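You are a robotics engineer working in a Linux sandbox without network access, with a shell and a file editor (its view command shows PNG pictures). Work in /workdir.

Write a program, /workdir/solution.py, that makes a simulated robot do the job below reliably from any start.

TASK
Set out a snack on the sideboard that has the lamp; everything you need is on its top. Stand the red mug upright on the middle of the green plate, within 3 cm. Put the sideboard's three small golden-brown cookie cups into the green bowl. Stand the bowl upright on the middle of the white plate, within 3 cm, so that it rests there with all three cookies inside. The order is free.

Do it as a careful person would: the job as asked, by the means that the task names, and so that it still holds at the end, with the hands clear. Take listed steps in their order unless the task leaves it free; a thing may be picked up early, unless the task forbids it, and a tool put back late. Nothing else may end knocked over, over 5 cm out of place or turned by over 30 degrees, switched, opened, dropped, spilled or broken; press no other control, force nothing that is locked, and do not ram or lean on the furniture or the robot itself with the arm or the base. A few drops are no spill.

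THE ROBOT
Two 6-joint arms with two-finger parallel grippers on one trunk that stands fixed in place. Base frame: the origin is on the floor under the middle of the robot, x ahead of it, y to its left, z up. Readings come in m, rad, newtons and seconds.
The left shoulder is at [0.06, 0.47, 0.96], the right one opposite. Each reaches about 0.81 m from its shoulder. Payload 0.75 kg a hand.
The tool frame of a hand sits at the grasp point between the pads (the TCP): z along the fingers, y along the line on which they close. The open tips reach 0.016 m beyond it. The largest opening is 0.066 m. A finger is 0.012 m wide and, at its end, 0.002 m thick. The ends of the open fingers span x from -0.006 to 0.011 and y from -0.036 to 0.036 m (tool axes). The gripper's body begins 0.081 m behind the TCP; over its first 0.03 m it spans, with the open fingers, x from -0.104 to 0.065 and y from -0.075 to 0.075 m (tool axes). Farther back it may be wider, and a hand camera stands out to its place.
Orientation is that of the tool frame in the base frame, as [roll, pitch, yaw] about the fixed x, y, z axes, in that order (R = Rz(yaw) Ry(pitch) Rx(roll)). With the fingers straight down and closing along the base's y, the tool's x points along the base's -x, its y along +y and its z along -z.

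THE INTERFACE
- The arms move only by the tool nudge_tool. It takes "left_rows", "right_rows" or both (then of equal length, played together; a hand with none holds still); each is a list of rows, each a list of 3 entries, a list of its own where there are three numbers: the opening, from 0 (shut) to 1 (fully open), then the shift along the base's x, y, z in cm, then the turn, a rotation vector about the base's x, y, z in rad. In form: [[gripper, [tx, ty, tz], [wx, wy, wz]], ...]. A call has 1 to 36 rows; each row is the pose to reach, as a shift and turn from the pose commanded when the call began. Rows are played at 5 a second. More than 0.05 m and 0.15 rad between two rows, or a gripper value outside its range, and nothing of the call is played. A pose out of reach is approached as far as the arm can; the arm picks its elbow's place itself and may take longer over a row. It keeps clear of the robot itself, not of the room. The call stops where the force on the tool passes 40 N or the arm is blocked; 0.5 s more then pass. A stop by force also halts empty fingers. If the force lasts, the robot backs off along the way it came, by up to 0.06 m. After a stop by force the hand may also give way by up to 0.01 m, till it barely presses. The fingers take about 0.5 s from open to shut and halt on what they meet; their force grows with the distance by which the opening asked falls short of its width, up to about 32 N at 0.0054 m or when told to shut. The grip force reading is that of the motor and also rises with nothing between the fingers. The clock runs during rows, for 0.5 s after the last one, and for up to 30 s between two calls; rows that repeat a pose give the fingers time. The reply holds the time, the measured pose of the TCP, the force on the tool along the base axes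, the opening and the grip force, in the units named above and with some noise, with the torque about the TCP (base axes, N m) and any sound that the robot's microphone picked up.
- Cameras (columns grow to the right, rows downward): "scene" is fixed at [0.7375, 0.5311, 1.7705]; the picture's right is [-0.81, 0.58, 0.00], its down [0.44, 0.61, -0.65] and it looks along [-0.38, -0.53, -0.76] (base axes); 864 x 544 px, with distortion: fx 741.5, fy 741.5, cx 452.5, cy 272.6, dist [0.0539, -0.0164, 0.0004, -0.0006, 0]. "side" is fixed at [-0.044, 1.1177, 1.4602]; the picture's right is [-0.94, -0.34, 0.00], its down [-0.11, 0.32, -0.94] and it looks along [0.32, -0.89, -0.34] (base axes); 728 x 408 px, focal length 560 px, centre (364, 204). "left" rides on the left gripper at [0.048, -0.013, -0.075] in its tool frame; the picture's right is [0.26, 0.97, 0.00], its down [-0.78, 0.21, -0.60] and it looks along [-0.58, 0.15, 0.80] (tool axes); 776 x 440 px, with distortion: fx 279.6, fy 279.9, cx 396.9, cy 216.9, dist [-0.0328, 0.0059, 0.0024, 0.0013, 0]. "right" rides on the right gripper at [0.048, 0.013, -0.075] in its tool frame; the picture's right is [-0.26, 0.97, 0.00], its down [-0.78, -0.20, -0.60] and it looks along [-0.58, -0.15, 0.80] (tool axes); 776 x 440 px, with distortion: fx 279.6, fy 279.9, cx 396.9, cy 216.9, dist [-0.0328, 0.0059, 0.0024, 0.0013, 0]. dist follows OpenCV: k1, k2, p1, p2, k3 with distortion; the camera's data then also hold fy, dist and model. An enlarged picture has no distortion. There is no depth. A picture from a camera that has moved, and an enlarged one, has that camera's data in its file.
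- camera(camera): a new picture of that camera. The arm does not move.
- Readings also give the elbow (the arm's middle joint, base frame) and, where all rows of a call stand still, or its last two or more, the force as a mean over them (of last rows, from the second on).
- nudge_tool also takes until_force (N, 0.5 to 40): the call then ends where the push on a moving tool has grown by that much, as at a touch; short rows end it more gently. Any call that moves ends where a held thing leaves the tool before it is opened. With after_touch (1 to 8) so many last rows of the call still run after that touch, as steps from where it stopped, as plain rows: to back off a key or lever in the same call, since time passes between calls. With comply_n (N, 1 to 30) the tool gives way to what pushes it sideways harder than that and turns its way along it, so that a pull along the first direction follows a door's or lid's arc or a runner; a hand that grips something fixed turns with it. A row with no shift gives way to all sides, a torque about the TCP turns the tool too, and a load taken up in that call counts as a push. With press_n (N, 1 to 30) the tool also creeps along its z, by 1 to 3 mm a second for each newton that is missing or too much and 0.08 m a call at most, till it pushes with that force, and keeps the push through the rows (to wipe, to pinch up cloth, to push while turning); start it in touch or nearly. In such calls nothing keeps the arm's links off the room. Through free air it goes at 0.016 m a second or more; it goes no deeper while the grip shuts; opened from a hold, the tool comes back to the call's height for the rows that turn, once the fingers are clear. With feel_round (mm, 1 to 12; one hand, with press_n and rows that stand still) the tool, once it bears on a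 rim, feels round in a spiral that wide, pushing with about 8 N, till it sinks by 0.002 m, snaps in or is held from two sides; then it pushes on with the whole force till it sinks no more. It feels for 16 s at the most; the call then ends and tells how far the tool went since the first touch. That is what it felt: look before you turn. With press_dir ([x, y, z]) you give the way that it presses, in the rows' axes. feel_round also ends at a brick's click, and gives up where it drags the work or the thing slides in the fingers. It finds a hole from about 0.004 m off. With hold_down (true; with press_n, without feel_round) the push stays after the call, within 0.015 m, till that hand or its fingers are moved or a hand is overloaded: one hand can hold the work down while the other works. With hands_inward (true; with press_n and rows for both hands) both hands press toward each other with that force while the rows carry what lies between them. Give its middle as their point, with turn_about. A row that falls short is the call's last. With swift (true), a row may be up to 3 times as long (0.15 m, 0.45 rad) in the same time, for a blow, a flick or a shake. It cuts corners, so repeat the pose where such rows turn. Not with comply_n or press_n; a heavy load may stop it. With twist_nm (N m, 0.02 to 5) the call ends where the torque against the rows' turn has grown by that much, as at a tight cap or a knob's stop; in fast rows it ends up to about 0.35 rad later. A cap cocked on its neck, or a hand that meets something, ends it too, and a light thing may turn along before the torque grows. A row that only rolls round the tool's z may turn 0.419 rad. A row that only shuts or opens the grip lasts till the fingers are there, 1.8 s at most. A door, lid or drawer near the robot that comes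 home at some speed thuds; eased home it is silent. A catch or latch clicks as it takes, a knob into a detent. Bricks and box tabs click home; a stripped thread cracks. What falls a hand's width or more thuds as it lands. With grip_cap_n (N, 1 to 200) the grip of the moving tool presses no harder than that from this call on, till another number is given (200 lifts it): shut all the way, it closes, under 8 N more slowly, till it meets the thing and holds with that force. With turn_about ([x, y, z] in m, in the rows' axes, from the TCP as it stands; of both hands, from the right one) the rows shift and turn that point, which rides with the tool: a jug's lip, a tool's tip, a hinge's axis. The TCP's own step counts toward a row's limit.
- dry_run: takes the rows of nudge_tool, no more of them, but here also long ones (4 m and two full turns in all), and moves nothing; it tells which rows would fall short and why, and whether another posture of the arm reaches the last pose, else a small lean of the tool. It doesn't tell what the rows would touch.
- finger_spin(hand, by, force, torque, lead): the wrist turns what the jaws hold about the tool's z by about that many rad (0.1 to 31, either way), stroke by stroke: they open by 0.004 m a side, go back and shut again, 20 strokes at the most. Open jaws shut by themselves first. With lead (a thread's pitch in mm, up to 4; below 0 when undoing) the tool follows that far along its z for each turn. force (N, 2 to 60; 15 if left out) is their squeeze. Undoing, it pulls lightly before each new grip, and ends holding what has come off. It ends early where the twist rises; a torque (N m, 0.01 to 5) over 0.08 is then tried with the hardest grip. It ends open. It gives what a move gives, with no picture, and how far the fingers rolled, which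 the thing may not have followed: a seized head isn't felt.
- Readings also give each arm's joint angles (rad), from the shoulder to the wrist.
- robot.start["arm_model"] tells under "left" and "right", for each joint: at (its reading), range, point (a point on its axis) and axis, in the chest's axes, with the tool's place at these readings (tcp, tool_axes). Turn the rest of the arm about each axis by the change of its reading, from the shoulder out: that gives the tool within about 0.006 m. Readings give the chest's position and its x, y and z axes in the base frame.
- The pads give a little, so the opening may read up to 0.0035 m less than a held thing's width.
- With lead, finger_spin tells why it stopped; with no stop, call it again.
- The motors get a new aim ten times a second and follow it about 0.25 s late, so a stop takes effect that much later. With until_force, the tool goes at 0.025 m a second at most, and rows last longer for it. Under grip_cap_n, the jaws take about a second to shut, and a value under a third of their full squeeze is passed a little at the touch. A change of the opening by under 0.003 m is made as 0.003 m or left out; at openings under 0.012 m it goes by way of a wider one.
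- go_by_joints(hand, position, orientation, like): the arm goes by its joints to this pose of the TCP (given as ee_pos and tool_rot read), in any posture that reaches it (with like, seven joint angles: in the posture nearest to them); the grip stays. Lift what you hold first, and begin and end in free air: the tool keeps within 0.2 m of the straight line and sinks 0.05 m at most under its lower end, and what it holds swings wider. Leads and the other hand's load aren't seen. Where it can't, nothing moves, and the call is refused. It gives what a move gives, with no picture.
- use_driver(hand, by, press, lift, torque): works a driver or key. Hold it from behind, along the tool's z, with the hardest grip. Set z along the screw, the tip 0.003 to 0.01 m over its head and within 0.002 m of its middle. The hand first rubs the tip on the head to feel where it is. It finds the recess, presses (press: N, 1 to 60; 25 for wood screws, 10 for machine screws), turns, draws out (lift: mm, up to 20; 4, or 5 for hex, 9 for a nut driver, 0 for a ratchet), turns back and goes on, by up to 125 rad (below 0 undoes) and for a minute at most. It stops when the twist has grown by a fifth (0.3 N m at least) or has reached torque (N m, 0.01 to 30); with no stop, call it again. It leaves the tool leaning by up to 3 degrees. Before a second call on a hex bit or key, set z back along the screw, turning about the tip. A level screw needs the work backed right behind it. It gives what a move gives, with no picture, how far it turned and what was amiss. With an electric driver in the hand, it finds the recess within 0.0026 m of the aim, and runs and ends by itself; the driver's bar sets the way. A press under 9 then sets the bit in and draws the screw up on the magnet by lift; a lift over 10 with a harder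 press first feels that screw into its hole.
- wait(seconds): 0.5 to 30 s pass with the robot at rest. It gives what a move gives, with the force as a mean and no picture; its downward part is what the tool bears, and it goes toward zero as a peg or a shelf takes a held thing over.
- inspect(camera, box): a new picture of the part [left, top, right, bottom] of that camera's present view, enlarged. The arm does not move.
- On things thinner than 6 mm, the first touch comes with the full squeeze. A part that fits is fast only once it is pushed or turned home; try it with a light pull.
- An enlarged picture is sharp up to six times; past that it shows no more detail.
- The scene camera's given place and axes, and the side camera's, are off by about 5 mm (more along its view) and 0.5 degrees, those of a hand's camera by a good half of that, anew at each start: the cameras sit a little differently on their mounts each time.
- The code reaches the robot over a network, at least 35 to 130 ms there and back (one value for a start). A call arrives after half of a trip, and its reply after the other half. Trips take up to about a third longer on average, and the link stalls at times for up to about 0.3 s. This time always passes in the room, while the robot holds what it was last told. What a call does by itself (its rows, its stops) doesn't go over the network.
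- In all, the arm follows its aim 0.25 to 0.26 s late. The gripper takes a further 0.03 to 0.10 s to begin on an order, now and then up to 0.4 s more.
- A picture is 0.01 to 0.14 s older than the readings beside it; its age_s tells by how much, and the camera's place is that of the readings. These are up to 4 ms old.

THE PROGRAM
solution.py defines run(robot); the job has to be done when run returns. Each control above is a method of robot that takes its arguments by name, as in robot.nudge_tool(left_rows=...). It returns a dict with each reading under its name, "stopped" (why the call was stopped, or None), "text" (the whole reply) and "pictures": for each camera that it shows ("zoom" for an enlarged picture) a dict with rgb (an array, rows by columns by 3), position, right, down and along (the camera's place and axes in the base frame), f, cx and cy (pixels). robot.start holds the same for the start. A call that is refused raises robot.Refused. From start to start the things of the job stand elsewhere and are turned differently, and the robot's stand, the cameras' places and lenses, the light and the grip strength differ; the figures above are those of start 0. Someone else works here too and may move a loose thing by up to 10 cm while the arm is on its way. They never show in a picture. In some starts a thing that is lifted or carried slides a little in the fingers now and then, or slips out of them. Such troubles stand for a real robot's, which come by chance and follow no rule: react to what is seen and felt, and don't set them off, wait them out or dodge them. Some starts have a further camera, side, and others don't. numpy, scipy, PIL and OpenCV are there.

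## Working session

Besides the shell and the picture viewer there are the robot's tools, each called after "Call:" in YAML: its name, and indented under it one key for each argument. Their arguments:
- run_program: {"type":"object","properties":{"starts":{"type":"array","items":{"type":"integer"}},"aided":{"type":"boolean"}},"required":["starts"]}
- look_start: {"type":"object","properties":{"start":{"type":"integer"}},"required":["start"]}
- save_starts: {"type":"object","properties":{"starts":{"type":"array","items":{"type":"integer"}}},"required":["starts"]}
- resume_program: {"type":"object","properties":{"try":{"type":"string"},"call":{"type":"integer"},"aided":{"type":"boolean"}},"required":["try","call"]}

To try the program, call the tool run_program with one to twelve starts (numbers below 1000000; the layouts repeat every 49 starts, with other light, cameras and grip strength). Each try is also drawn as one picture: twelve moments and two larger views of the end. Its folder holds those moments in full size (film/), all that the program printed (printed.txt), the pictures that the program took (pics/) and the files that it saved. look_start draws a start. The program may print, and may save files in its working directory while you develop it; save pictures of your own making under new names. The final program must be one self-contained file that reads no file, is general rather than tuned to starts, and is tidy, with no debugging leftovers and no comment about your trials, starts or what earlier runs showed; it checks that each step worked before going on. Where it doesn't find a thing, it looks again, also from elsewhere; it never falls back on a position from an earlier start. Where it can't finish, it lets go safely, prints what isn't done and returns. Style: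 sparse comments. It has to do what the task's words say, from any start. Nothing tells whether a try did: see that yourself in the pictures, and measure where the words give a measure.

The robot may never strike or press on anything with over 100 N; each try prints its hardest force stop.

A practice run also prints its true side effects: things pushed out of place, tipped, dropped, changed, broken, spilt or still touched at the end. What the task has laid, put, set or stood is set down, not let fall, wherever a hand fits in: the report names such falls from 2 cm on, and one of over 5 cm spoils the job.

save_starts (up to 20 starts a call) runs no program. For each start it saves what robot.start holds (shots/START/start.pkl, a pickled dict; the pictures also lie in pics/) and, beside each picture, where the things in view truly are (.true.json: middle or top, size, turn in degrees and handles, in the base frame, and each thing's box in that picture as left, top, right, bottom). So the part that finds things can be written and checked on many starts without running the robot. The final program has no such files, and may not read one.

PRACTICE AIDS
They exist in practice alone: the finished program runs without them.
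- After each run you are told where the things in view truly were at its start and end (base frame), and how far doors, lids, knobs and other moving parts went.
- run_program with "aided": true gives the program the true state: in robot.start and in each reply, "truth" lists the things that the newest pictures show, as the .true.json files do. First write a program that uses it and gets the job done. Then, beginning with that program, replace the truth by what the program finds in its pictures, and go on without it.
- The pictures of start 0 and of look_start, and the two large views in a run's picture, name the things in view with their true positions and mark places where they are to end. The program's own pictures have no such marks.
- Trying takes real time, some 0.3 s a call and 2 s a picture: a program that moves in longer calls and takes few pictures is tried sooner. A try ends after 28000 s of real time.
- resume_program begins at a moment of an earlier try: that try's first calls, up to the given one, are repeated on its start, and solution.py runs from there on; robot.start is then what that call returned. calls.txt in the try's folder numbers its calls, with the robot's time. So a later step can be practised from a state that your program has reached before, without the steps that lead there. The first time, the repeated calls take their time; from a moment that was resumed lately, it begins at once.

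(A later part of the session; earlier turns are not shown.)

```bash
cd /workdir; cat src/a_head.py src/b_see.py
```

```text
"""Sets out the snack: cookie cups into the bowl, the bowl onto the white plate, the mug onto the green one."""
import itertools

import cv2
import numpy as np
from scipy.optimize import least_squares
from scipy.spatial.transform import Rotation

UP = np.array([0.0, 0.0, 1.0])
TOP = 0.9  # height of the sideboard
AREA = np.array([[0.24, -0.42], [0.80, 0.58]])  # the part of the top that is searched
PLATE_FLOOR = 0.006
PLATES = {"bowl": "white", "mug": "green"}
GOALS = {"cookies": "the three cookies in the bowl", "bowl": "the bowl on the middle of the white plate",
         "mug": "the mug on the middle of the green plate"}
NAMES = {"green": "green plate", "white": "white plate", "bowl": "bowl", "mug": "mug", "cookie": "cookie"}
HANDLE = np.array([[0.052, 0.014], [0.062, 0.015], [0.070, 0.022], [0.073, 0.033], [0.072, 0.044],
                   [0.068, 0.055], [0.061, 0.065], [0.052, 0.073]])  # from the mug's axis, below its rim

# kind: radius of the edge that is seen, its height, the picture feature that falls across it, outer radius
RIMS = {
    "green": (0.100, 0.019, "green", 0.100),
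    "white": (0.100, 0.020, "pale", 0.100),
    "bowl": (0.074, 0.068, "pale", 0.075),
    "mug": (0.039, 0.094, "red", 0.039),
    "cookie": (0.0245, 0.024, "light", 0.024),
}
EDGE_STEP = {"green": 0.25, "pale": 0.55, "light": 0.45, "finger": 0.5, "red": 0.35}

# A finger in tool axes, y counted outward from its pad: the outline near its tip, and its two bulky parts.
FINGER_OUTLINE = np.array([[0.0204, 0.0193, -0.0355], [0.0099, -0.0007, 0.0143],
                           [0.0001, -0.0008, 0.0139], [-0.0218, 0.0049, -0.05]])
FINGER_PARTS = (
    np.vstack([FINGER_OUTLINE, [[0.021, 0.0, -0.04], [-0.026, 0.006, -0.066], [0.0, 0.028, -0.066]]]),
    np.array([[x, y, z] for x, z in ((0.021, -0.037), (0.03, -0.048), (0.031, -0.058), (0.02, -0.07), (0.0, -0.066))
              for y in (0.002, 0.025)]),
)

UPPER_ARM, FOREARM, HAND = 0.3059, 0.300, 0.1997
STRETCH = 0.57  # farthest that the wrist is taken from the shoulder
WIDEST = 0.066
PAD = np.array([0.003, 0.0, 0.0])  # middle of the pads, tool axes
GIVE = np.array([0.006, 0.0069, 0.0055])  # rad that waist, shoulder and elbow trail for each N m
SAG = np.array([0.0, -0.013, 0.0])
DRAG = np.array([[-0.65, 0.65], [-2.1, 3.7], [-1.5, 1.8]])  # N m read while a joint slides forward, backward
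CLEAR_HEIGHT = TOP + 0.14
LOOKOUTS = (("left", 0.30, 0.20), ("left", 0.42, 0.12), ("left", 0.45, 0.30), ("left", 0.30, 0.34),
            ("left", 0.28, 0.05), ("right", 0.28, -0.22), ("right", 0.42, -0.15))


class Trouble(Exception):
    """A step did not work out."""


def unit(v):
    return v / np.maximum(np.linalg.norm(v, axis=-1, keepdims=True), 1e-9)


def heading(angle):
    angle = np.asarray(angle, float)
    return np.stack([np.cos(angle), np.sin(angle), 0 * angle], -1)


def bearing(v):
    return np.arctan2(v[1], v[0])


def wrap(angle):
    return (angle + np.pi) % (2 * np.pi) - np.pi


def turn(rotvec):
    return Rotation.from_rotvec(rotvec).as_matrix()


def apart(a, b):
    return np.linalg.norm((np.asarray(a) - np.asarray(b))[..., :2], axis=-1)


def at_height(p, z):
    return np.array([p[0], p[1], z])


def spokes(n):
    return heading(np.arange(n) * 2 * np.pi / n)


def on_finger(points, side, gap):
    return (points + [0, gap / 2, 0]) * [1, side, 1]


# ---------------------------------------------------------------- seeing

class View:
    """One picture with its camera; what the robot's own body hides reads as NaN."""

    def __init__(self, picture, shift=0.0):
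        self.origin = np.asarray(picture["position"], float) + shift
        self.axes = np.array([picture["right"], picture["down"], picture["along"]], float)
        self.focal = np.array([picture["f"], picture.get("fy", picture["f"])])
        self.centre = np.array([picture["cx"], picture["cy"]])
        self.dist = picture.get("dist")
        self.rgb = cv2.GaussianBlur(np.asarray(picture["rgb"], np.float32), (0, 0), 0.7)
        self.hidden = np.zeros(self.rgb.shape[:2], np.uint8)
        self.maps = {}

    def project(self, points):
        q = (points - self.origin) @ self.axes.T
        xy = q[..., :2] / np.maximum(q[..., 2:], 1e-3)
        if self.dist is not None:
            k1, k2, p1, p2, k3 = self.dist
            x, y = np.clip(xy[..., 0], -2, 2), np.clip(xy[..., 1], -2, 2)
            r2 = np.minimum(x * x + y * y, 4.0)
            xy = xy * (1 + r2 * (k1 + r2 * (k2 + r2 * k3)))[..., None] + np.stack(
                [2 * p1 * x * y + p2 * (r2 + 2 * x * x), p1 * (r2 + 2 * y * y) + 2 * p2 * x * y], -1)
        return np.clip(xy * self.focal + self.centre, -9000, 9000)

    def pixels(self, length, point):
        return length * self.focal[0] / max((point - self.origin) @ self.axes[2], 0.03)

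    def at_level(self, point, z):
        return point + (self.origin - point) * (z - point[..., 2:]) / (self.origin[2] - point[..., 2:])

    def hide_hull(self, points):
        hull = cv2.convexHull(self.project(points).astype(np.int32))
        cv2.fillConvexPoly(self.hidden, hull, 1)
        cv2.polylines(self.hidden, [hull], True, 1, 7)
        self.maps.clear()

    def hide_balls(self, centres, radius):
        for centre in centres:
            if (centre - self.origin) @ self.axes[2] > 0.1:
                u, v = self.project(centre).astype(int)
                cv2.circle(self.hidden, (int(u), int(v)), int(self.pixels(radius, centre)), 1, -1)
        self.maps.clear()

    def feature(self, name):
        if name not in self.maps:
            r, g, b = cv2.split(self.rgb)
            grey = (g + 6) / (r + 12)
            if name == "pale":
                value = np.log(b * ramp((b + 5) / (r + 5), 0.2, 0.42) + 25)
            elif name == "blue":
                value = np.log(b + 25)
            elif name == "light":
                value = np.log(g + 25)
            elif name == "green":
                value = (g - r) / (g + r + 12)
            elif name == "red":
                value = np.log((r + 8) / (g + 8))
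            elif name == "gold":
                value = np.clip((g - b) / (g + 25) / 0.3, 0, 1) * ramp(grey, 0.4, 0.5) * ramp(grey, 1.15, 1.0)
            elif name == "glow":
                value = np.log(np.maximum(r - 1.2 * g, 0) + 25)
            else:
                value = ramp(grey, 0.4, 0.58) * ramp(grey, 1.2, 1.05) * ramp(g, 140, 100)
            self.maps[name] = np.where(self.hidden, np.nan, value).astype(np.float32)
        return self.maps[name]

    def read_pixels(self, name, uv):
        flat = uv.reshape(-1, 2).astype(np.float32)
        padded = np.concatenate([flat, np.zeros((-len(flat) % 1024, 2), np.float32)]).reshape(-1, 1024, 2)
        values = cv2.remap(self.feature(name), padded, None, cv2.INTER_LINEAR, borderValue=np.nan)
        return values.ravel()[:len(flat)].reshape(uv.shape[:-1])

    def read(self, name, points):
        return self.read_pixels(name, self.project(points))

    def contrast(self, name, inner, outer, least_seen=0.5):
        """Share of the point pairs (last axis) across which the feature falls."""
        fall = np.clip((self.read(name, inner) - self.read(name, outer)) / EDGE_STEP[name], -0.5, 1)
        return mean_seen(fall, least_seen)


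def ramp(value, zero, one):
    return np.clip((value - zero) / (one - zero), 0, 1)


def mean_seen(values, least_seen=0.01):
    seen = np.isfinite(values).sum(-1)
    return np.nansum(values, -1) / np.maximum(seen, least_seen * values.shape[-1])


def grid(low, high, step, z):
    x, y = np.meshgrid(np.arange(low[0], high[0], step), np.arange(low[1], high[1], step), indexing="ij")
    return np.stack([x, y, np.full_like(x, z)], -1)


def peaks(score, cells, least, most=8, spacing=0.025):
    smooth = cv2.GaussianBlur(score.astype(np.float32), (0, 0), 0.8)
    for _ in range(most):
        i = np.unravel_index(np.argmax(smooth), smooth.shape)
        if score[i] < least or smooth[i] < 0:
            return
        yield float(score[i]), cells[i]
        smooth[apart(cells, cells[i]) < spacing] = -1


def fit_edges(view, name, model, start, spread, reach, slack=2.0):
    """Fits model(x) -> (edge points, tangents, points inside) to edges; gives x and the share of edge confirmed."""
    x = np.array(start, float)
    for width in np.maximum([reach, reach / 2, reach / 4, 0], 1.5 * slack):
        points, tangents, inside = model(x)
        uv = view.project(points)
        normal = unit(view.project(points + 0.001 * tangents) - uv)[:, ::-1] * [1, -1]
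        normal *= np.sign(np.sum(normal * (uv - view.project(inside)), 1))[:, None]
        steps = np.arange(-width - 2, width + 2.01, 0.5)
        profile = view.read_pixels(name, uv[:, None] + steps[:, None] * normal[:, None])
        fall = (profile[:, :-8] - profile[:, 8:]) / EDGE_STEP[name]
        offsets = steps[4:-4]
        seen = np.isfinite(fall[:, len(offsets) // 2])
        if name == "pale":
            seen &= ~(profile[:, [0, -1]].min(1) > np.log(150))
        fall = np.nan_to_num(fall)
        best = np.argmax(fall * (1 - 0.4 * (offsets / width) ** 2), 1)
        good = fall[np.arange(len(best)), best] > 0.4
        if good.sum() < 8:
            return x, 0.0
        edge = (uv + offsets[best][:, None] * normal)[good]

        def misfit(y):
            return np.sum((view.project(model(y)[0][good]) - edge) * normal[good], 1)

        def residuals(y):
            error = misfit(y)
            soft = max(slack / 2, width / 4)
            return np.r_[0.4 * np.sign(error) * np.sqrt(np.log1p((error / soft) ** 2)), (y - start) / spread]

        x = least_squares(residuals, x, x_scale=spread, max_nfev=25).x
    return x, float(np.sum(np.abs(misfit(x)) < slack) / max(np.sum(seen | good), 0.3 * len(seen)))


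class Thing:
    """A round thing by its rim: middle, axis and how surely it was seen."""

    def __init__(self, kind, rim, axis=UP, trust=1.0):
        self.kind, self.rim, self.axis, self.trust = kind, np.array(rim, float), np.array(axis, float), trust
        self.radius = RIMS[kind][3]
        self.scene = None  # its rim as the scene camera alone placed it

    @property
    def middle(self):
        return (self.rim + self.foot) / 2

    @property
    def top(self):
        return max(self.rim[2], self.foot[2]) + self.radius * np.sin(self.tilt) + 0.018 * (self.kind == "cookie")

    @property
    def bottom(self):
        return self.foot[2] - 0.035 * np.sin(self.tilt)

    @property
    def foot(self):
        return self.rim - RIMS[self.kind][1] * self.axis

    @property
    def tilt(self):
        return np.arccos(np.clip(self.axis[2], -1, 1))

    def hull(self):
        ring = outline("bowl", np.zeros(3), self.axis, np.ones(3))[0][::4] * self.radius / RIMS["bowl"][0]
        if self.kind == "cookie":
            return np.vstack([self.foot + 0.8 * ring, self.rim + ring, self.rim + ring + 0.014 * UP])
        if self.kind == "bowl":
            return np.vstack([self.rim + ring, self.middle + 0.87 * ring, self.foot + 0.5 * ring])
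        return np.vstack([self.rim + ring, self.foot + ring])


def outline(kind, rim, axis, eye):
    """Edge points, tangents and inner points of a thing: its rim, or the mug's red wall as seen from eye."""
    radius, height = RIMS[kind][:2]
    ahead = unit(np.cross(axis, np.cross(eye - rim, axis)))
    aside = np.cross(axis, ahead)
    if kind == "cookie":
        ahead = np.cross(aside, unit(eye - rim))
    if kind != "mug":
        ring = spokes(48 if kind == "cookie" else 96)[:, :2]
        return rim + radius * ring @ [ahead, aside], ring @ [aside, -ahead], rim
    limb = np.arccos(min(radius / ((eye - rim) @ ahead + 1e-9), 0.9))
    arc, flank = np.linspace(-0.85, 0.85, 16) * limb, np.full(12, limb)
    ring = heading(np.r_[arc, 0.9 * arc, flank, -flank])[:, :2]
    depth = np.r_[np.zeros(16), np.full(16, height - 0.003), np.tile(np.linspace(0.006, height - 0.012, 12), 2)]
    tangents = np.vstack([ring[:32] @ [aside, -ahead], np.tile(axis, (24, 1))])
    points = rim + radius * ring @ [ahead, aside] - depth[:, None] * axis
    return points, tangents, points + 0.005 * np.vstack(
        [np.tile(-axis, (16, 1)), np.tile(axis, (16, 1)), -ring[32:] @ [ahead, aside]])


def close_outline(kind, rim, axis, eye):
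    """The mug's outline from close by, with most of its white opening."""
    ahead = unit(np.cross(axis, np.cross(eye - rim, axis)))
    aside = np.cross(axis, ahead)
    ring = heading(np.linspace(-2.2, 2.2, 90))[:, :2]
    out = ring @ [ahead, aside]
    lip = rim + 0.038 * out, ring @ [aside, -ahead], rim + 0.043 * out
    return [np.vstack([wall[16:], part]) for wall, part in zip(outline(kind, rim, axis, eye), lip)]


def fit_rim(view, guess, reach, lift, tilt, shape=outline):
    """Refines a thing on its outline; lift and tilt tell how far its height and axis may be off."""
    start = np.r_[guess.rim, 0, 0]
    hinges = np.linalg.svd(guess.axis[None])[2][1:]

    def axis(x):
        return unit(guess.axis + x[3:] @ hinges)

    x, trust = fit_edges(view, RIMS[guess.kind][2], lambda x: shape(guess.kind, x[:3], axis(x), view.origin), start,
                         np.array([0.05, 0.05, lift, tilt, tilt]), np.clip(view.pixels(reach, guess.rim), 4, 40),
                         max(2.0, view.pixels(0.003 if guess.kind == "cookie" else 0.001, guess.rim)))
    return Thing(guess.kind, x[:3], axis(x), trust)


def find_held(view, mug, pinch):
    """The mug in the fingers, where it may have slid down and swung about the pinch."""
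    view.maps["red"] = np.maximum(view.feature("red"), 0.65)  # shading inside the opening is no edge
    inward = unit(np.cross(mug.axis, np.cross(mug.rim - pinch, mug.axis)))
    angles = itertools.product(np.linspace(-0.16, 0.4, 9), np.linspace(-0.35, 0.35, 11), np.linspace(-0.36, 0.36, 13))
    swings = turn(np.array(list(angles)) @ [np.cross(mug.axis, inward), inward, mug.axis])
    guesses = []
    for slide in np.arange(-0.004, 0.045, 0.004):
        rim = mug.rim + (0.037 - (mug.rim - pinch) @ inward) * inward - slide * mug.axis
        points, _, inside = close_outline("mug", rim, mug.axis, view.origin)
        pairs = (pinch + (points + way * (inside - points) - pinch) @ swings.transpose(0, 2, 1) for way in (0.5, -0.5))
        score = view.contrast("red", *pairs, 0.8)
        swing = swings[np.argmax(score)]
        guesses.append(Thing("mug", pinch + swing @ (rim - pinch), swing @ mug.axis, score.max()))
    guesses.sort(key=lambda guess: -guess.trust)
    fits = [fit_rim(view, guess, 0.004, 0.006, 0.08, close_outline) for guess in guesses[:3]]
    return max(fits, key=lambda fit: fit.trust)


def facing(view, middles, count):
    """Unit rings that face the camera."""
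    ray = unit(view.origin - middles)[..., None, :]
    aside = unit(np.cross(UP, ray))
    ring = spokes(count)
    return ring[:, :1] * aside + ring[:, 1:2] * np.cross(ray, aside)


def looks_like(view, thing):
    """Whether the colours of a thing are those of its kind."""
    if thing.kind == "mug":
        return True
    if thing.kind == "cookie":
        out = facing(view, thing.rim, 24)
        face, around = thing.rim + np.vstack([0.006 * out, 0.012 * out, 0.018 * out]), thing.rim + 0.031 * out
        return (mean_seen(view.read("gold", face)) > 0.25 and np.nanstd(view.read("light", face)) > 0.12
                and mean_seen(view.read("green", around)) < -0.22 and mean_seen(view.read("gold", around)) < 0.5)
    edge = outline(thing.kind, thing.rim, thing.axis, view.origin)[0] - thing.rim
    inside = thing.rim + 0.88 * edge
    tint = mean_seen(view.read("green", inside))
    if thing.kind == "green":
        return tint > -0.02 and np.nanmedian(np.abs(np.diff(view.read("light", inside[::4]))).tolist() + [0]) < 0.15
    lip = view.read("green", thing.rim + np.linspace(0.94, 1.1, 9)[:, None, None] * edge).max(0)
    return -0.3 < tint < 0.08 and (thing.kind == "white" or mean_seen(ramp(lip - tint, 0.03, 0.08)) > 0.2)


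def mug_score(view, rims, axis=UP):
    """How well a red wall of the mug's size shows under each of these rims."""
    radius, height = RIMS["mug"][:2]
    ahead = unit(np.cross(axis, np.cross(view.origin - rims, axis)))[..., None, :]
    aside, rims = np.cross(axis, ahead), rims[..., None, :]
    angles = np.linspace(-1.1, 1.1, 7)[:, None]
    arc = rims + radius * (np.cos(angles) * ahead + np.sin(angles) * aside)
    spine = rims - np.linspace(0.012, height - 0.015, 4)[:, None] * axis
    top = view.contrast("red", arc - 0.008 * axis, arc + 0.008 * axis)
    foot = view.contrast("red", arc - (height - 0.014) * axis, arc - (height + 0.007) * axis)
    left, right = (view.contrast("red", spine + 0.034 * way, spine + 0.046 * way) for way in (aside, -aside))
    wall = np.concatenate([arc - share * height * axis for share in (0.25, 0.5, 0.75)], -2)
    edges = 0.35 * top + 0.15 * (foot + left + right) + 0.2 * np.minimum(left, right)
    return edges * mean_seen(ramp(view.read("red", wall), 0.7, 1.2), 0.5)


def find_rims(view, kind, box=AREA, floor=TOP, least=0.3):
    """Upright things of one kind within a box, the clearest first."""
    radius, height, name, _ = RIMS[kind]
    cells = grid(box[0], box[1], 0.005 if kind == "mug" else 0.004, floor + height)
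    middles = cells[..., None, :]
    if kind == "mug":
        score = mug_score(view, cells)
    elif kind == "cookie":
        out, ring, crown = facing(view, cells, 20), spokes(20), middles + 0.009 * UP
        ball = view.contrast(name, middles + 0.018 * out, middles + 0.031 * out)
        crust = view.contrast(name, crown + 0.019 * ring, crown + 0.027 * ring)
        hollow = view.contrast(name, crown + 0.018 * ring, crown + 0.006 * ring)
        score = np.maximum(0.75 * ball, np.minimum(0.6 * crust + 0.4 * hollow, 2 * np.minimum(crust, hollow)))
    else:
        out = spokes(32)
        beyond = [view.read(name, middles + (radius + more) * out) for more in (0.004, 0.002, 0.0)[:3 if kind == "bowl" else 1]]
        fall = view.read(name, middles + (radius - 0.004) * out) - np.min(beyond, 0)
        score = mean_seen(np.clip(fall / EDGE_STEP[name], -0.5, 1), 0.5)
    return [Thing(kind, cell, UP, value) for value, cell in peaks(score, cells, least)]


def best_fit(view, thing, within, levelled=False):
    """The thing as this view shows it near its place, or None; levelled, it is set at its expected height."""
    ray = view.origin - thing.rim
    slack = 0.002 + 0.03 * np.hypot(*ray[:2]) + 0.015 * abs(ray[2])
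    box = np.array([thing.rim[:2] - within, thing.rim[:2] + within])
    least, tilt = (0.75, 0.003) if thing.kind == "cookie" else (0.55, 0.05)
    lifts = np.arange(-2, 3) * slack if ray[2] < 0.4 and thing.kind != "cookie" else [0]
    guesses = [guess for lift in lifts for guess in find_rims(view, thing.kind, box, thing.foot[2] + lift)[:3]]
    guesses.sort(key=lambda guess: apart(guess.rim, thing.rim) - guess.trust)
    fits = []
    for guess, reach in [(thing, 0.008), (thing, 0.016)] + [(guess, 0.008) for guess in guesses[:4]]:
        fit = fit_rim(view, Thing(thing.kind, guess.rim, thing.axis), reach, slack, tilt)
        if fit.trust > least and abs(fit.rim[2] - thing.rim[2]) < 0.004 + 3 * slack and looks_like(view, fit):
            if levelled:
                fit.rim = view.at_level(fit.rim, thing.rim[2])
            if apart(fit.rim, thing.rim) < 1.3 * within:
                fits.append(fit)
    return max(fits, key=lambda fit: fit.trust - 2 * apart(fit.rim, thing.rim), default=None)


def handle_votes(view, mug):
    """For each way round an upright mug, how much this view speaks for a handle there."""
    view.hide_hull(mug.hull())
    bow = mug.rim + HANDLE[:, :1] * spokes(48)[:, None] - HANDLE[:, 1:] * UP
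    across = 0.011 * unit(np.cross(np.gradient(bow, axis=1), bow - view.origin))
    ridge = view.read("glow", bow) - np.fmax(view.read("glow", bow + across), view.read("glow", bow - across))
    votes = np.nansum(np.clip(ridge / 0.3, 0, 1) - 0.3, 1) / len(HANDLE)
    return (np.roll(votes, 1) + 2 * votes + np.roll(votes, -1)) / 4


def contents(view, bowl):
    """The spots in the bowl, from its middle, that show the cookies' rough surface."""
    spots = grid([-0.07, -0.07], [0.07, 0.07], 0.001, -0.026)
    points = bowl.rim + spots
    pale = np.where(apart(view.at_level(points, bowl.rim[2]), bowl.rim) < 0.068, view.read("blue", points), np.nan)
    rough = np.abs(np.nan_to_num(pale - cv2.GaussianBlur(pale, (7, 7), 2)))
    rough = (cv2.GaussianBlur(rough, (0, 0), 2.5) > 0.025).astype(np.uint8)
    rough = cv2.erode(cv2.morphologyEx(rough, cv2.MORPH_CLOSE, np.ones((9, 9))), np.ones((7, 7)))
    return spots[::4, ::4][rough[::4, ::4] > 0]


def mount_error(view, position, frame, gap):
    """Where a hand's camera truly sits against its reading (tool axes), from the fingers' outlines."""
    points, tangents, inside = [], [], []
    for side in (-1, 1):
        corners = on_finger(FINGER_OUTLINE, side, gap)
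        for a, b, shares in ((1, 0, np.linspace(0.06, 0.8, 14)), (1, 2, np.linspace(0.25, 0.75, 5)),
                             (2, 3, np.linspace(0.06, 0.9, 14))):
            points.append(corners[a] + shares[:, None] * (corners[b] - corners[a]))
            tangents.append(np.tile(unit(corners[b] - corners[a]), (len(shares), 1)))
            inside.append(np.tile(corners.mean(0), (len(shares), 1)))
    points, tangents, inside = (np.concatenate(part) @ frame.T for part in (points, tangents, inside))
    points, inside = points + position, inside + position
    across = unit(np.cross(tangents, points - view.origin))
    across *= np.sign(np.sum(across * (inside - points), 1))[:, None]
    span = np.arange(-0.014, 0.0141, 0.0014)
    shifts = np.stack(np.meshgrid(span, span, span), -1).reshape(-1, 1, 3) @ frame.T
    score = view.contrast("finger", points - shifts + 0.0012 * across, points - shifts - 0.0012 * across)
    shift, trust = fit_edges(view, "finger", lambda x: (points - x, tangents, inside - x),
                             shifts[np.argmax(score), 0], np.full(3, 0.01), 5)
    return frame.T @ shift, trust
```

```bash
cd /workdir; cat src/c_move.py
```

```text
# ---------------------------------------------------------------- moving

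def hand_frame(yaw, tilt, roll=0.0):
    """Tool axes with the fingers leaning by tilt from straight down toward yaw."""
    return Rotation.from_euler("ZYZ", [yaw, -tilt, roll]).as_matrix() @ np.diag([-1.0, 1.0, -1.0])


def rotation_vector(matrix):
    return Rotation.from_matrix(matrix).as_rotvec()


def hand_points(gap):
    """Outermost points of the fingers and the gripper's body, tool axes."""
    finger = np.array([[x, y, z] for xs, y, z in (((0.0, 0.01), 0.002, 0.015), ((-0.008, 0.015), 0.011, -0.008),
                                                  ((-0.017, 0.02), 0.023, -0.036), ((-0.025, 0.03), 0.028, -0.058))
                       for x in xs])
    body = [[x, y, -0.081] for x, half in ((-0.104, 0.03), (-0.03, 0.075), (0.03, 0.075), (0.068, 0.035))
            for y in (-half, 0, half)]
    return np.vstack([on_finger(finger, -1, gap), on_finger(finger, 1, gap), body, [[0.06, 0, -0.065]]])


def clearance(points, things):
    """Least distance from these points to the things, taken as upright cylinders."""
    gaps = [np.maximum(apart(points, thing.middle) - thing.radius, points[:, 2] - thing.top).min() for thing in things]
    return min(gaps, default=1.0)


class Arm:
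    def __init__(self, robot, name):
        self.robot, self.name, self.reply = robot, name, robot.start
        self.shoulder = np.add(robot.start["chest position"], robot.start["arm_model"][name]["point"][1])
        self.opening = 1.0
        self.load, self.held_gap, self.least_gap, self.taken = 0.0, 0.0, 0.0, None
        self.mount, self.mount_trust = np.zeros(3), 0.0

    def reading(self, key):
        return np.asarray(self.reply[f"{self.name}_{key}"], float)

    @property
    def position(self):
        return self.reading("ee_pos")

    @property
    def frame(self):
        return Rotation.from_euler("xyz", self.reading("tool_rot")).as_matrix()

    @property
    def gap(self):
        return float(self.reading("finger_gap"))

    def toward(self, point):
        return bearing(point - self.shoulder)

    def stretch(self, position, frame):
        return np.linalg.norm(position - HAND * frame[:, 2] - self.shoulder)

    def eased(self, position, frame):
        """The frame, leaning outward as far as it takes to bring the position within easy reach."""
        for lean in np.arange(0, 0.9, 0.01):
            leaning = turn(lean * heading(self.toward(position) - np.pi / 2)) @ frame
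            if self.stretch(position, leaning) <= STRETCH or leaning[2, 2] > -0.5:
                break
        return leaning

    def least_tilt(self, position):
        return np.arccos(np.clip(-self.eased(position, hand_frame(self.toward(position), 0))[2, 2], -1, 1))

    def posture(self, position, frame):
        """Angles, axes and pivots of waist, shoulder and elbow."""
        reach = position - HAND * frame[:, 2] - self.shoulder
        span = min(np.linalg.norm(reach), UPPER_ARM + FOREARM - 0.001)
        yaw = bearing(reach)
        rise = np.arctan2(reach[2], np.hypot(*reach[:2]))
        rise += np.arccos((UPPER_ARM ** 2 + span ** 2 - FOREARM ** 2) / (2 * UPPER_ARM * span))
        bend = np.arccos((span ** 2 - UPPER_ARM ** 2 - FOREARM ** 2) / (2 * UPPER_ARM * FOREARM))
        elbow = self.shoulder + UPPER_ARM * (np.cos(rise) * heading(yaw) + np.sin(rise) * UP)
        hinge = heading(yaw + np.pi / 2)
        return np.array([yaw, -rise, bend]), np.array([UP, hinge, hinge]), np.array([self.shoulder] * 2 + [elbow])

    def torques(self):
        _, axes, pivots = self.posture(self.position, self.frame)
        wrist = self.position - HAND * self.frame[:, 2]
        return np.cross(axes, wrist - pivots) @ self.reading("contact_force") + axes @ self.reading("torque")

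    def play(self, shifts, twists=None, **options):
        twists = np.zeros((len(shifts), 3)) if twists is None else twists
        rows = [[float(self.opening), (100 * shift).tolist(), twist.tolist()] for shift, twist in zip(shifts, twists)]
        self.reply = self.robot.nudge_tool(**{f"{self.name}_rows": rows}, **options)
        return not self.reply["stopped"]

    def between(self, position, frame, shares):
        """Poses along the straight way there; the hand turns relative to the waist."""
        first, last = self.position, np.asarray(position)
        local = turn(-self.toward(first) * UP) @ self.frame
        swing = rotation_vector(turn(-self.toward(last) * UP) @ frame @ local.T)
        places = [first + share * (last - first) for share in shares]
        return [(place, turn(self.toward(place) * UP) @ turn(share * swing) @ local)
                for place, share in zip(places, shares)]

    def follow(self, poses):
        """Plays the poses, each led by what the joints' friction will hold back."""
        torque = self.torques()
        angles = self.posture(self.position, self.frame)[0]
        aims, frames = [], []
        for place, frame in [(self.position, self.frame)] + poses:
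            reached, axes, pivots = self.posture(place, frame)
            levers = np.cross(axes, place - pivots)
            low, high = DRAG.T - self.load * levers[:, 2]
            pulled = torque - np.clip(8 * (reached - angles) / GIVE, -3, 3)
            torque, angles = np.clip(pulled, np.minimum(low, torque), np.maximum(high, torque)), reached
            lead = SAG - GIVE * torque
            aims.append(place + lead @ levers)
            frames.append(turn(lead @ axes) @ frame)
        return self.play(np.array(aims[1:]) - aims[0], rotation_vector(np.array(frames[1:]) @ frames[0].T))

    def move(self, position, frame=None, speed=0.09):
        frame = self.eased(position, self.frame if frame is None else frame)
        stops = 0
        while True:
            swing = np.linalg.norm(rotation_vector(frame @ self.frame.T))
            count = max(3, int(np.ceil(max(np.linalg.norm(position - self.position) / (speed / 5), swing / 0.07))))
            steps = np.linspace(0, 1, min(count, 36) + 1)[1:]
            shares = (steps - 0.4 * np.sin(2 * np.pi * steps) / (2 * np.pi)) * len(steps) / count
            arrived = self.follow(self.between(position, frame, shares))
            self.check_hold()
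            stops += not arrived
            if stops > 1:
                raise Trouble(f"the {self.name} arm was stopped: {self.reply['stopped']}")
            if arrived and count <= 36:
                return

    def slide_in(self, position, frame):
        for _ in range(2):
            self.move(position, frame, 0.04)
            short = np.linalg.norm(position - self.position)
            if short > 0.014:
                raise Trouble(f"something is in the way of the {self.name} hand")
            if short < 0.005:
                return

    def travel(self, position, frame, height=CLEAR_HEIGHT):
        """Goes there, crossing no lower than height."""
        if self.position[2] < height - 0.012:
            self.move(at_height(self.position, height))
        if position[2] < height - 0.004:
            self.move(at_height(position, height), frame)
        self.move(position, frame)

    def grip(self, opening, cap=None):
        self.opening = opening
        self.play(np.zeros((4 if opening == 0 else 2, 3)), **({} if cap is None else {"grip_cap_n": cap}))

    def take(self, thing, cap, widths, weight):
        """Shuts the fingers on a thing; gives its rim in tool axes."""
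        self.grip(0, cap)
        self.held_gap, self.least_gap, self.taken = self.gap, 0.7 * widths[0], (self.position, self.frame)
        if not widths[0] < self.gap < widths[1]:
            raise Trouble(f"the fingers missed the {NAMES[thing.kind]}")
        self.load = weight
        return (thing.rim - self.position) @ self.frame

    def check_hold(self):
        if self.load and self.gap < self.least_gap:
            self.load = 0.0
            raise Trouble(f"the {self.name} hand lost what it held")

    def release(self):
        self.load, self.taken = 0.0, None
        self.grip(0.88 if self.held_gap > 0.025 else 0.42)
        self.move(self.position - 0.06 * unit(self.frame[:, 2] - 0.2 * UP), speed=0.05)

    def put_back(self):
        if self.load:
            position, frame = self.taken
            if apart(position, self.position) > 0.015:
                self.move(at_height(position, self.position[2]), frame)
            if self.position[2] > position[2] + 0.008:
                self.move(position + 0.006 * UP, frame, 0.03)
                self.lower(position[2] - 0.008, 0.006)
        if self.taken:
            self.release()

    def lower(self, floor, yielded):
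        """Goes down to floor at most, till the arm has yielded so far to a support; tells whether it has."""
        owed = 0.0
        while self.position[2] > floor and owed < yielded:
            before = self.position[2]
            free = self.play(np.array([-0.004 * UP]))
            self.check_hold()
            if not free:
                return True
            owed = max(0.0, owed + 0.0035 - (before - self.position[2]))
        return owed >= yielded

    def hide(self, view, position, frame):
        elbow = self.posture(position, frame)[2][2]
        wrist = position - HAND * frame[:, 2]
        for a, b in ((self.shoulder, elbow), (elbow, wrist), (wrist, position - 0.1 * frame[:, 2])):
            view.hide_balls(np.linspace(a, b, 12), 0.045)
        points = position + hand_points(self.gap) @ frame.T
        view.hide_hull(points[:16])
        view.hide_hull(np.vstack([points[16:], points[16:] - 0.06 * frame[:, 2]]))

    def view(self, fingers=FINGER_PARTS):
        picture = self.robot.camera(camera=self.name)["pictures"][self.name]
        if self.mount_trust < 0.85 and not self.load:
            mount, trust = mount_error(View(picture), self.position, self.frame, self.gap)
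            if trust > max(self.mount_trust, 0.6):
                self.mount, self.mount_trust = mount, trust
        view = View(picture, self.frame @ self.mount)
        for side in (-1, 1):
            for part in fingers:
                view.hide_hull(self.position + on_finger(part, side, self.gap) @ self.frame.T)
        return view
```

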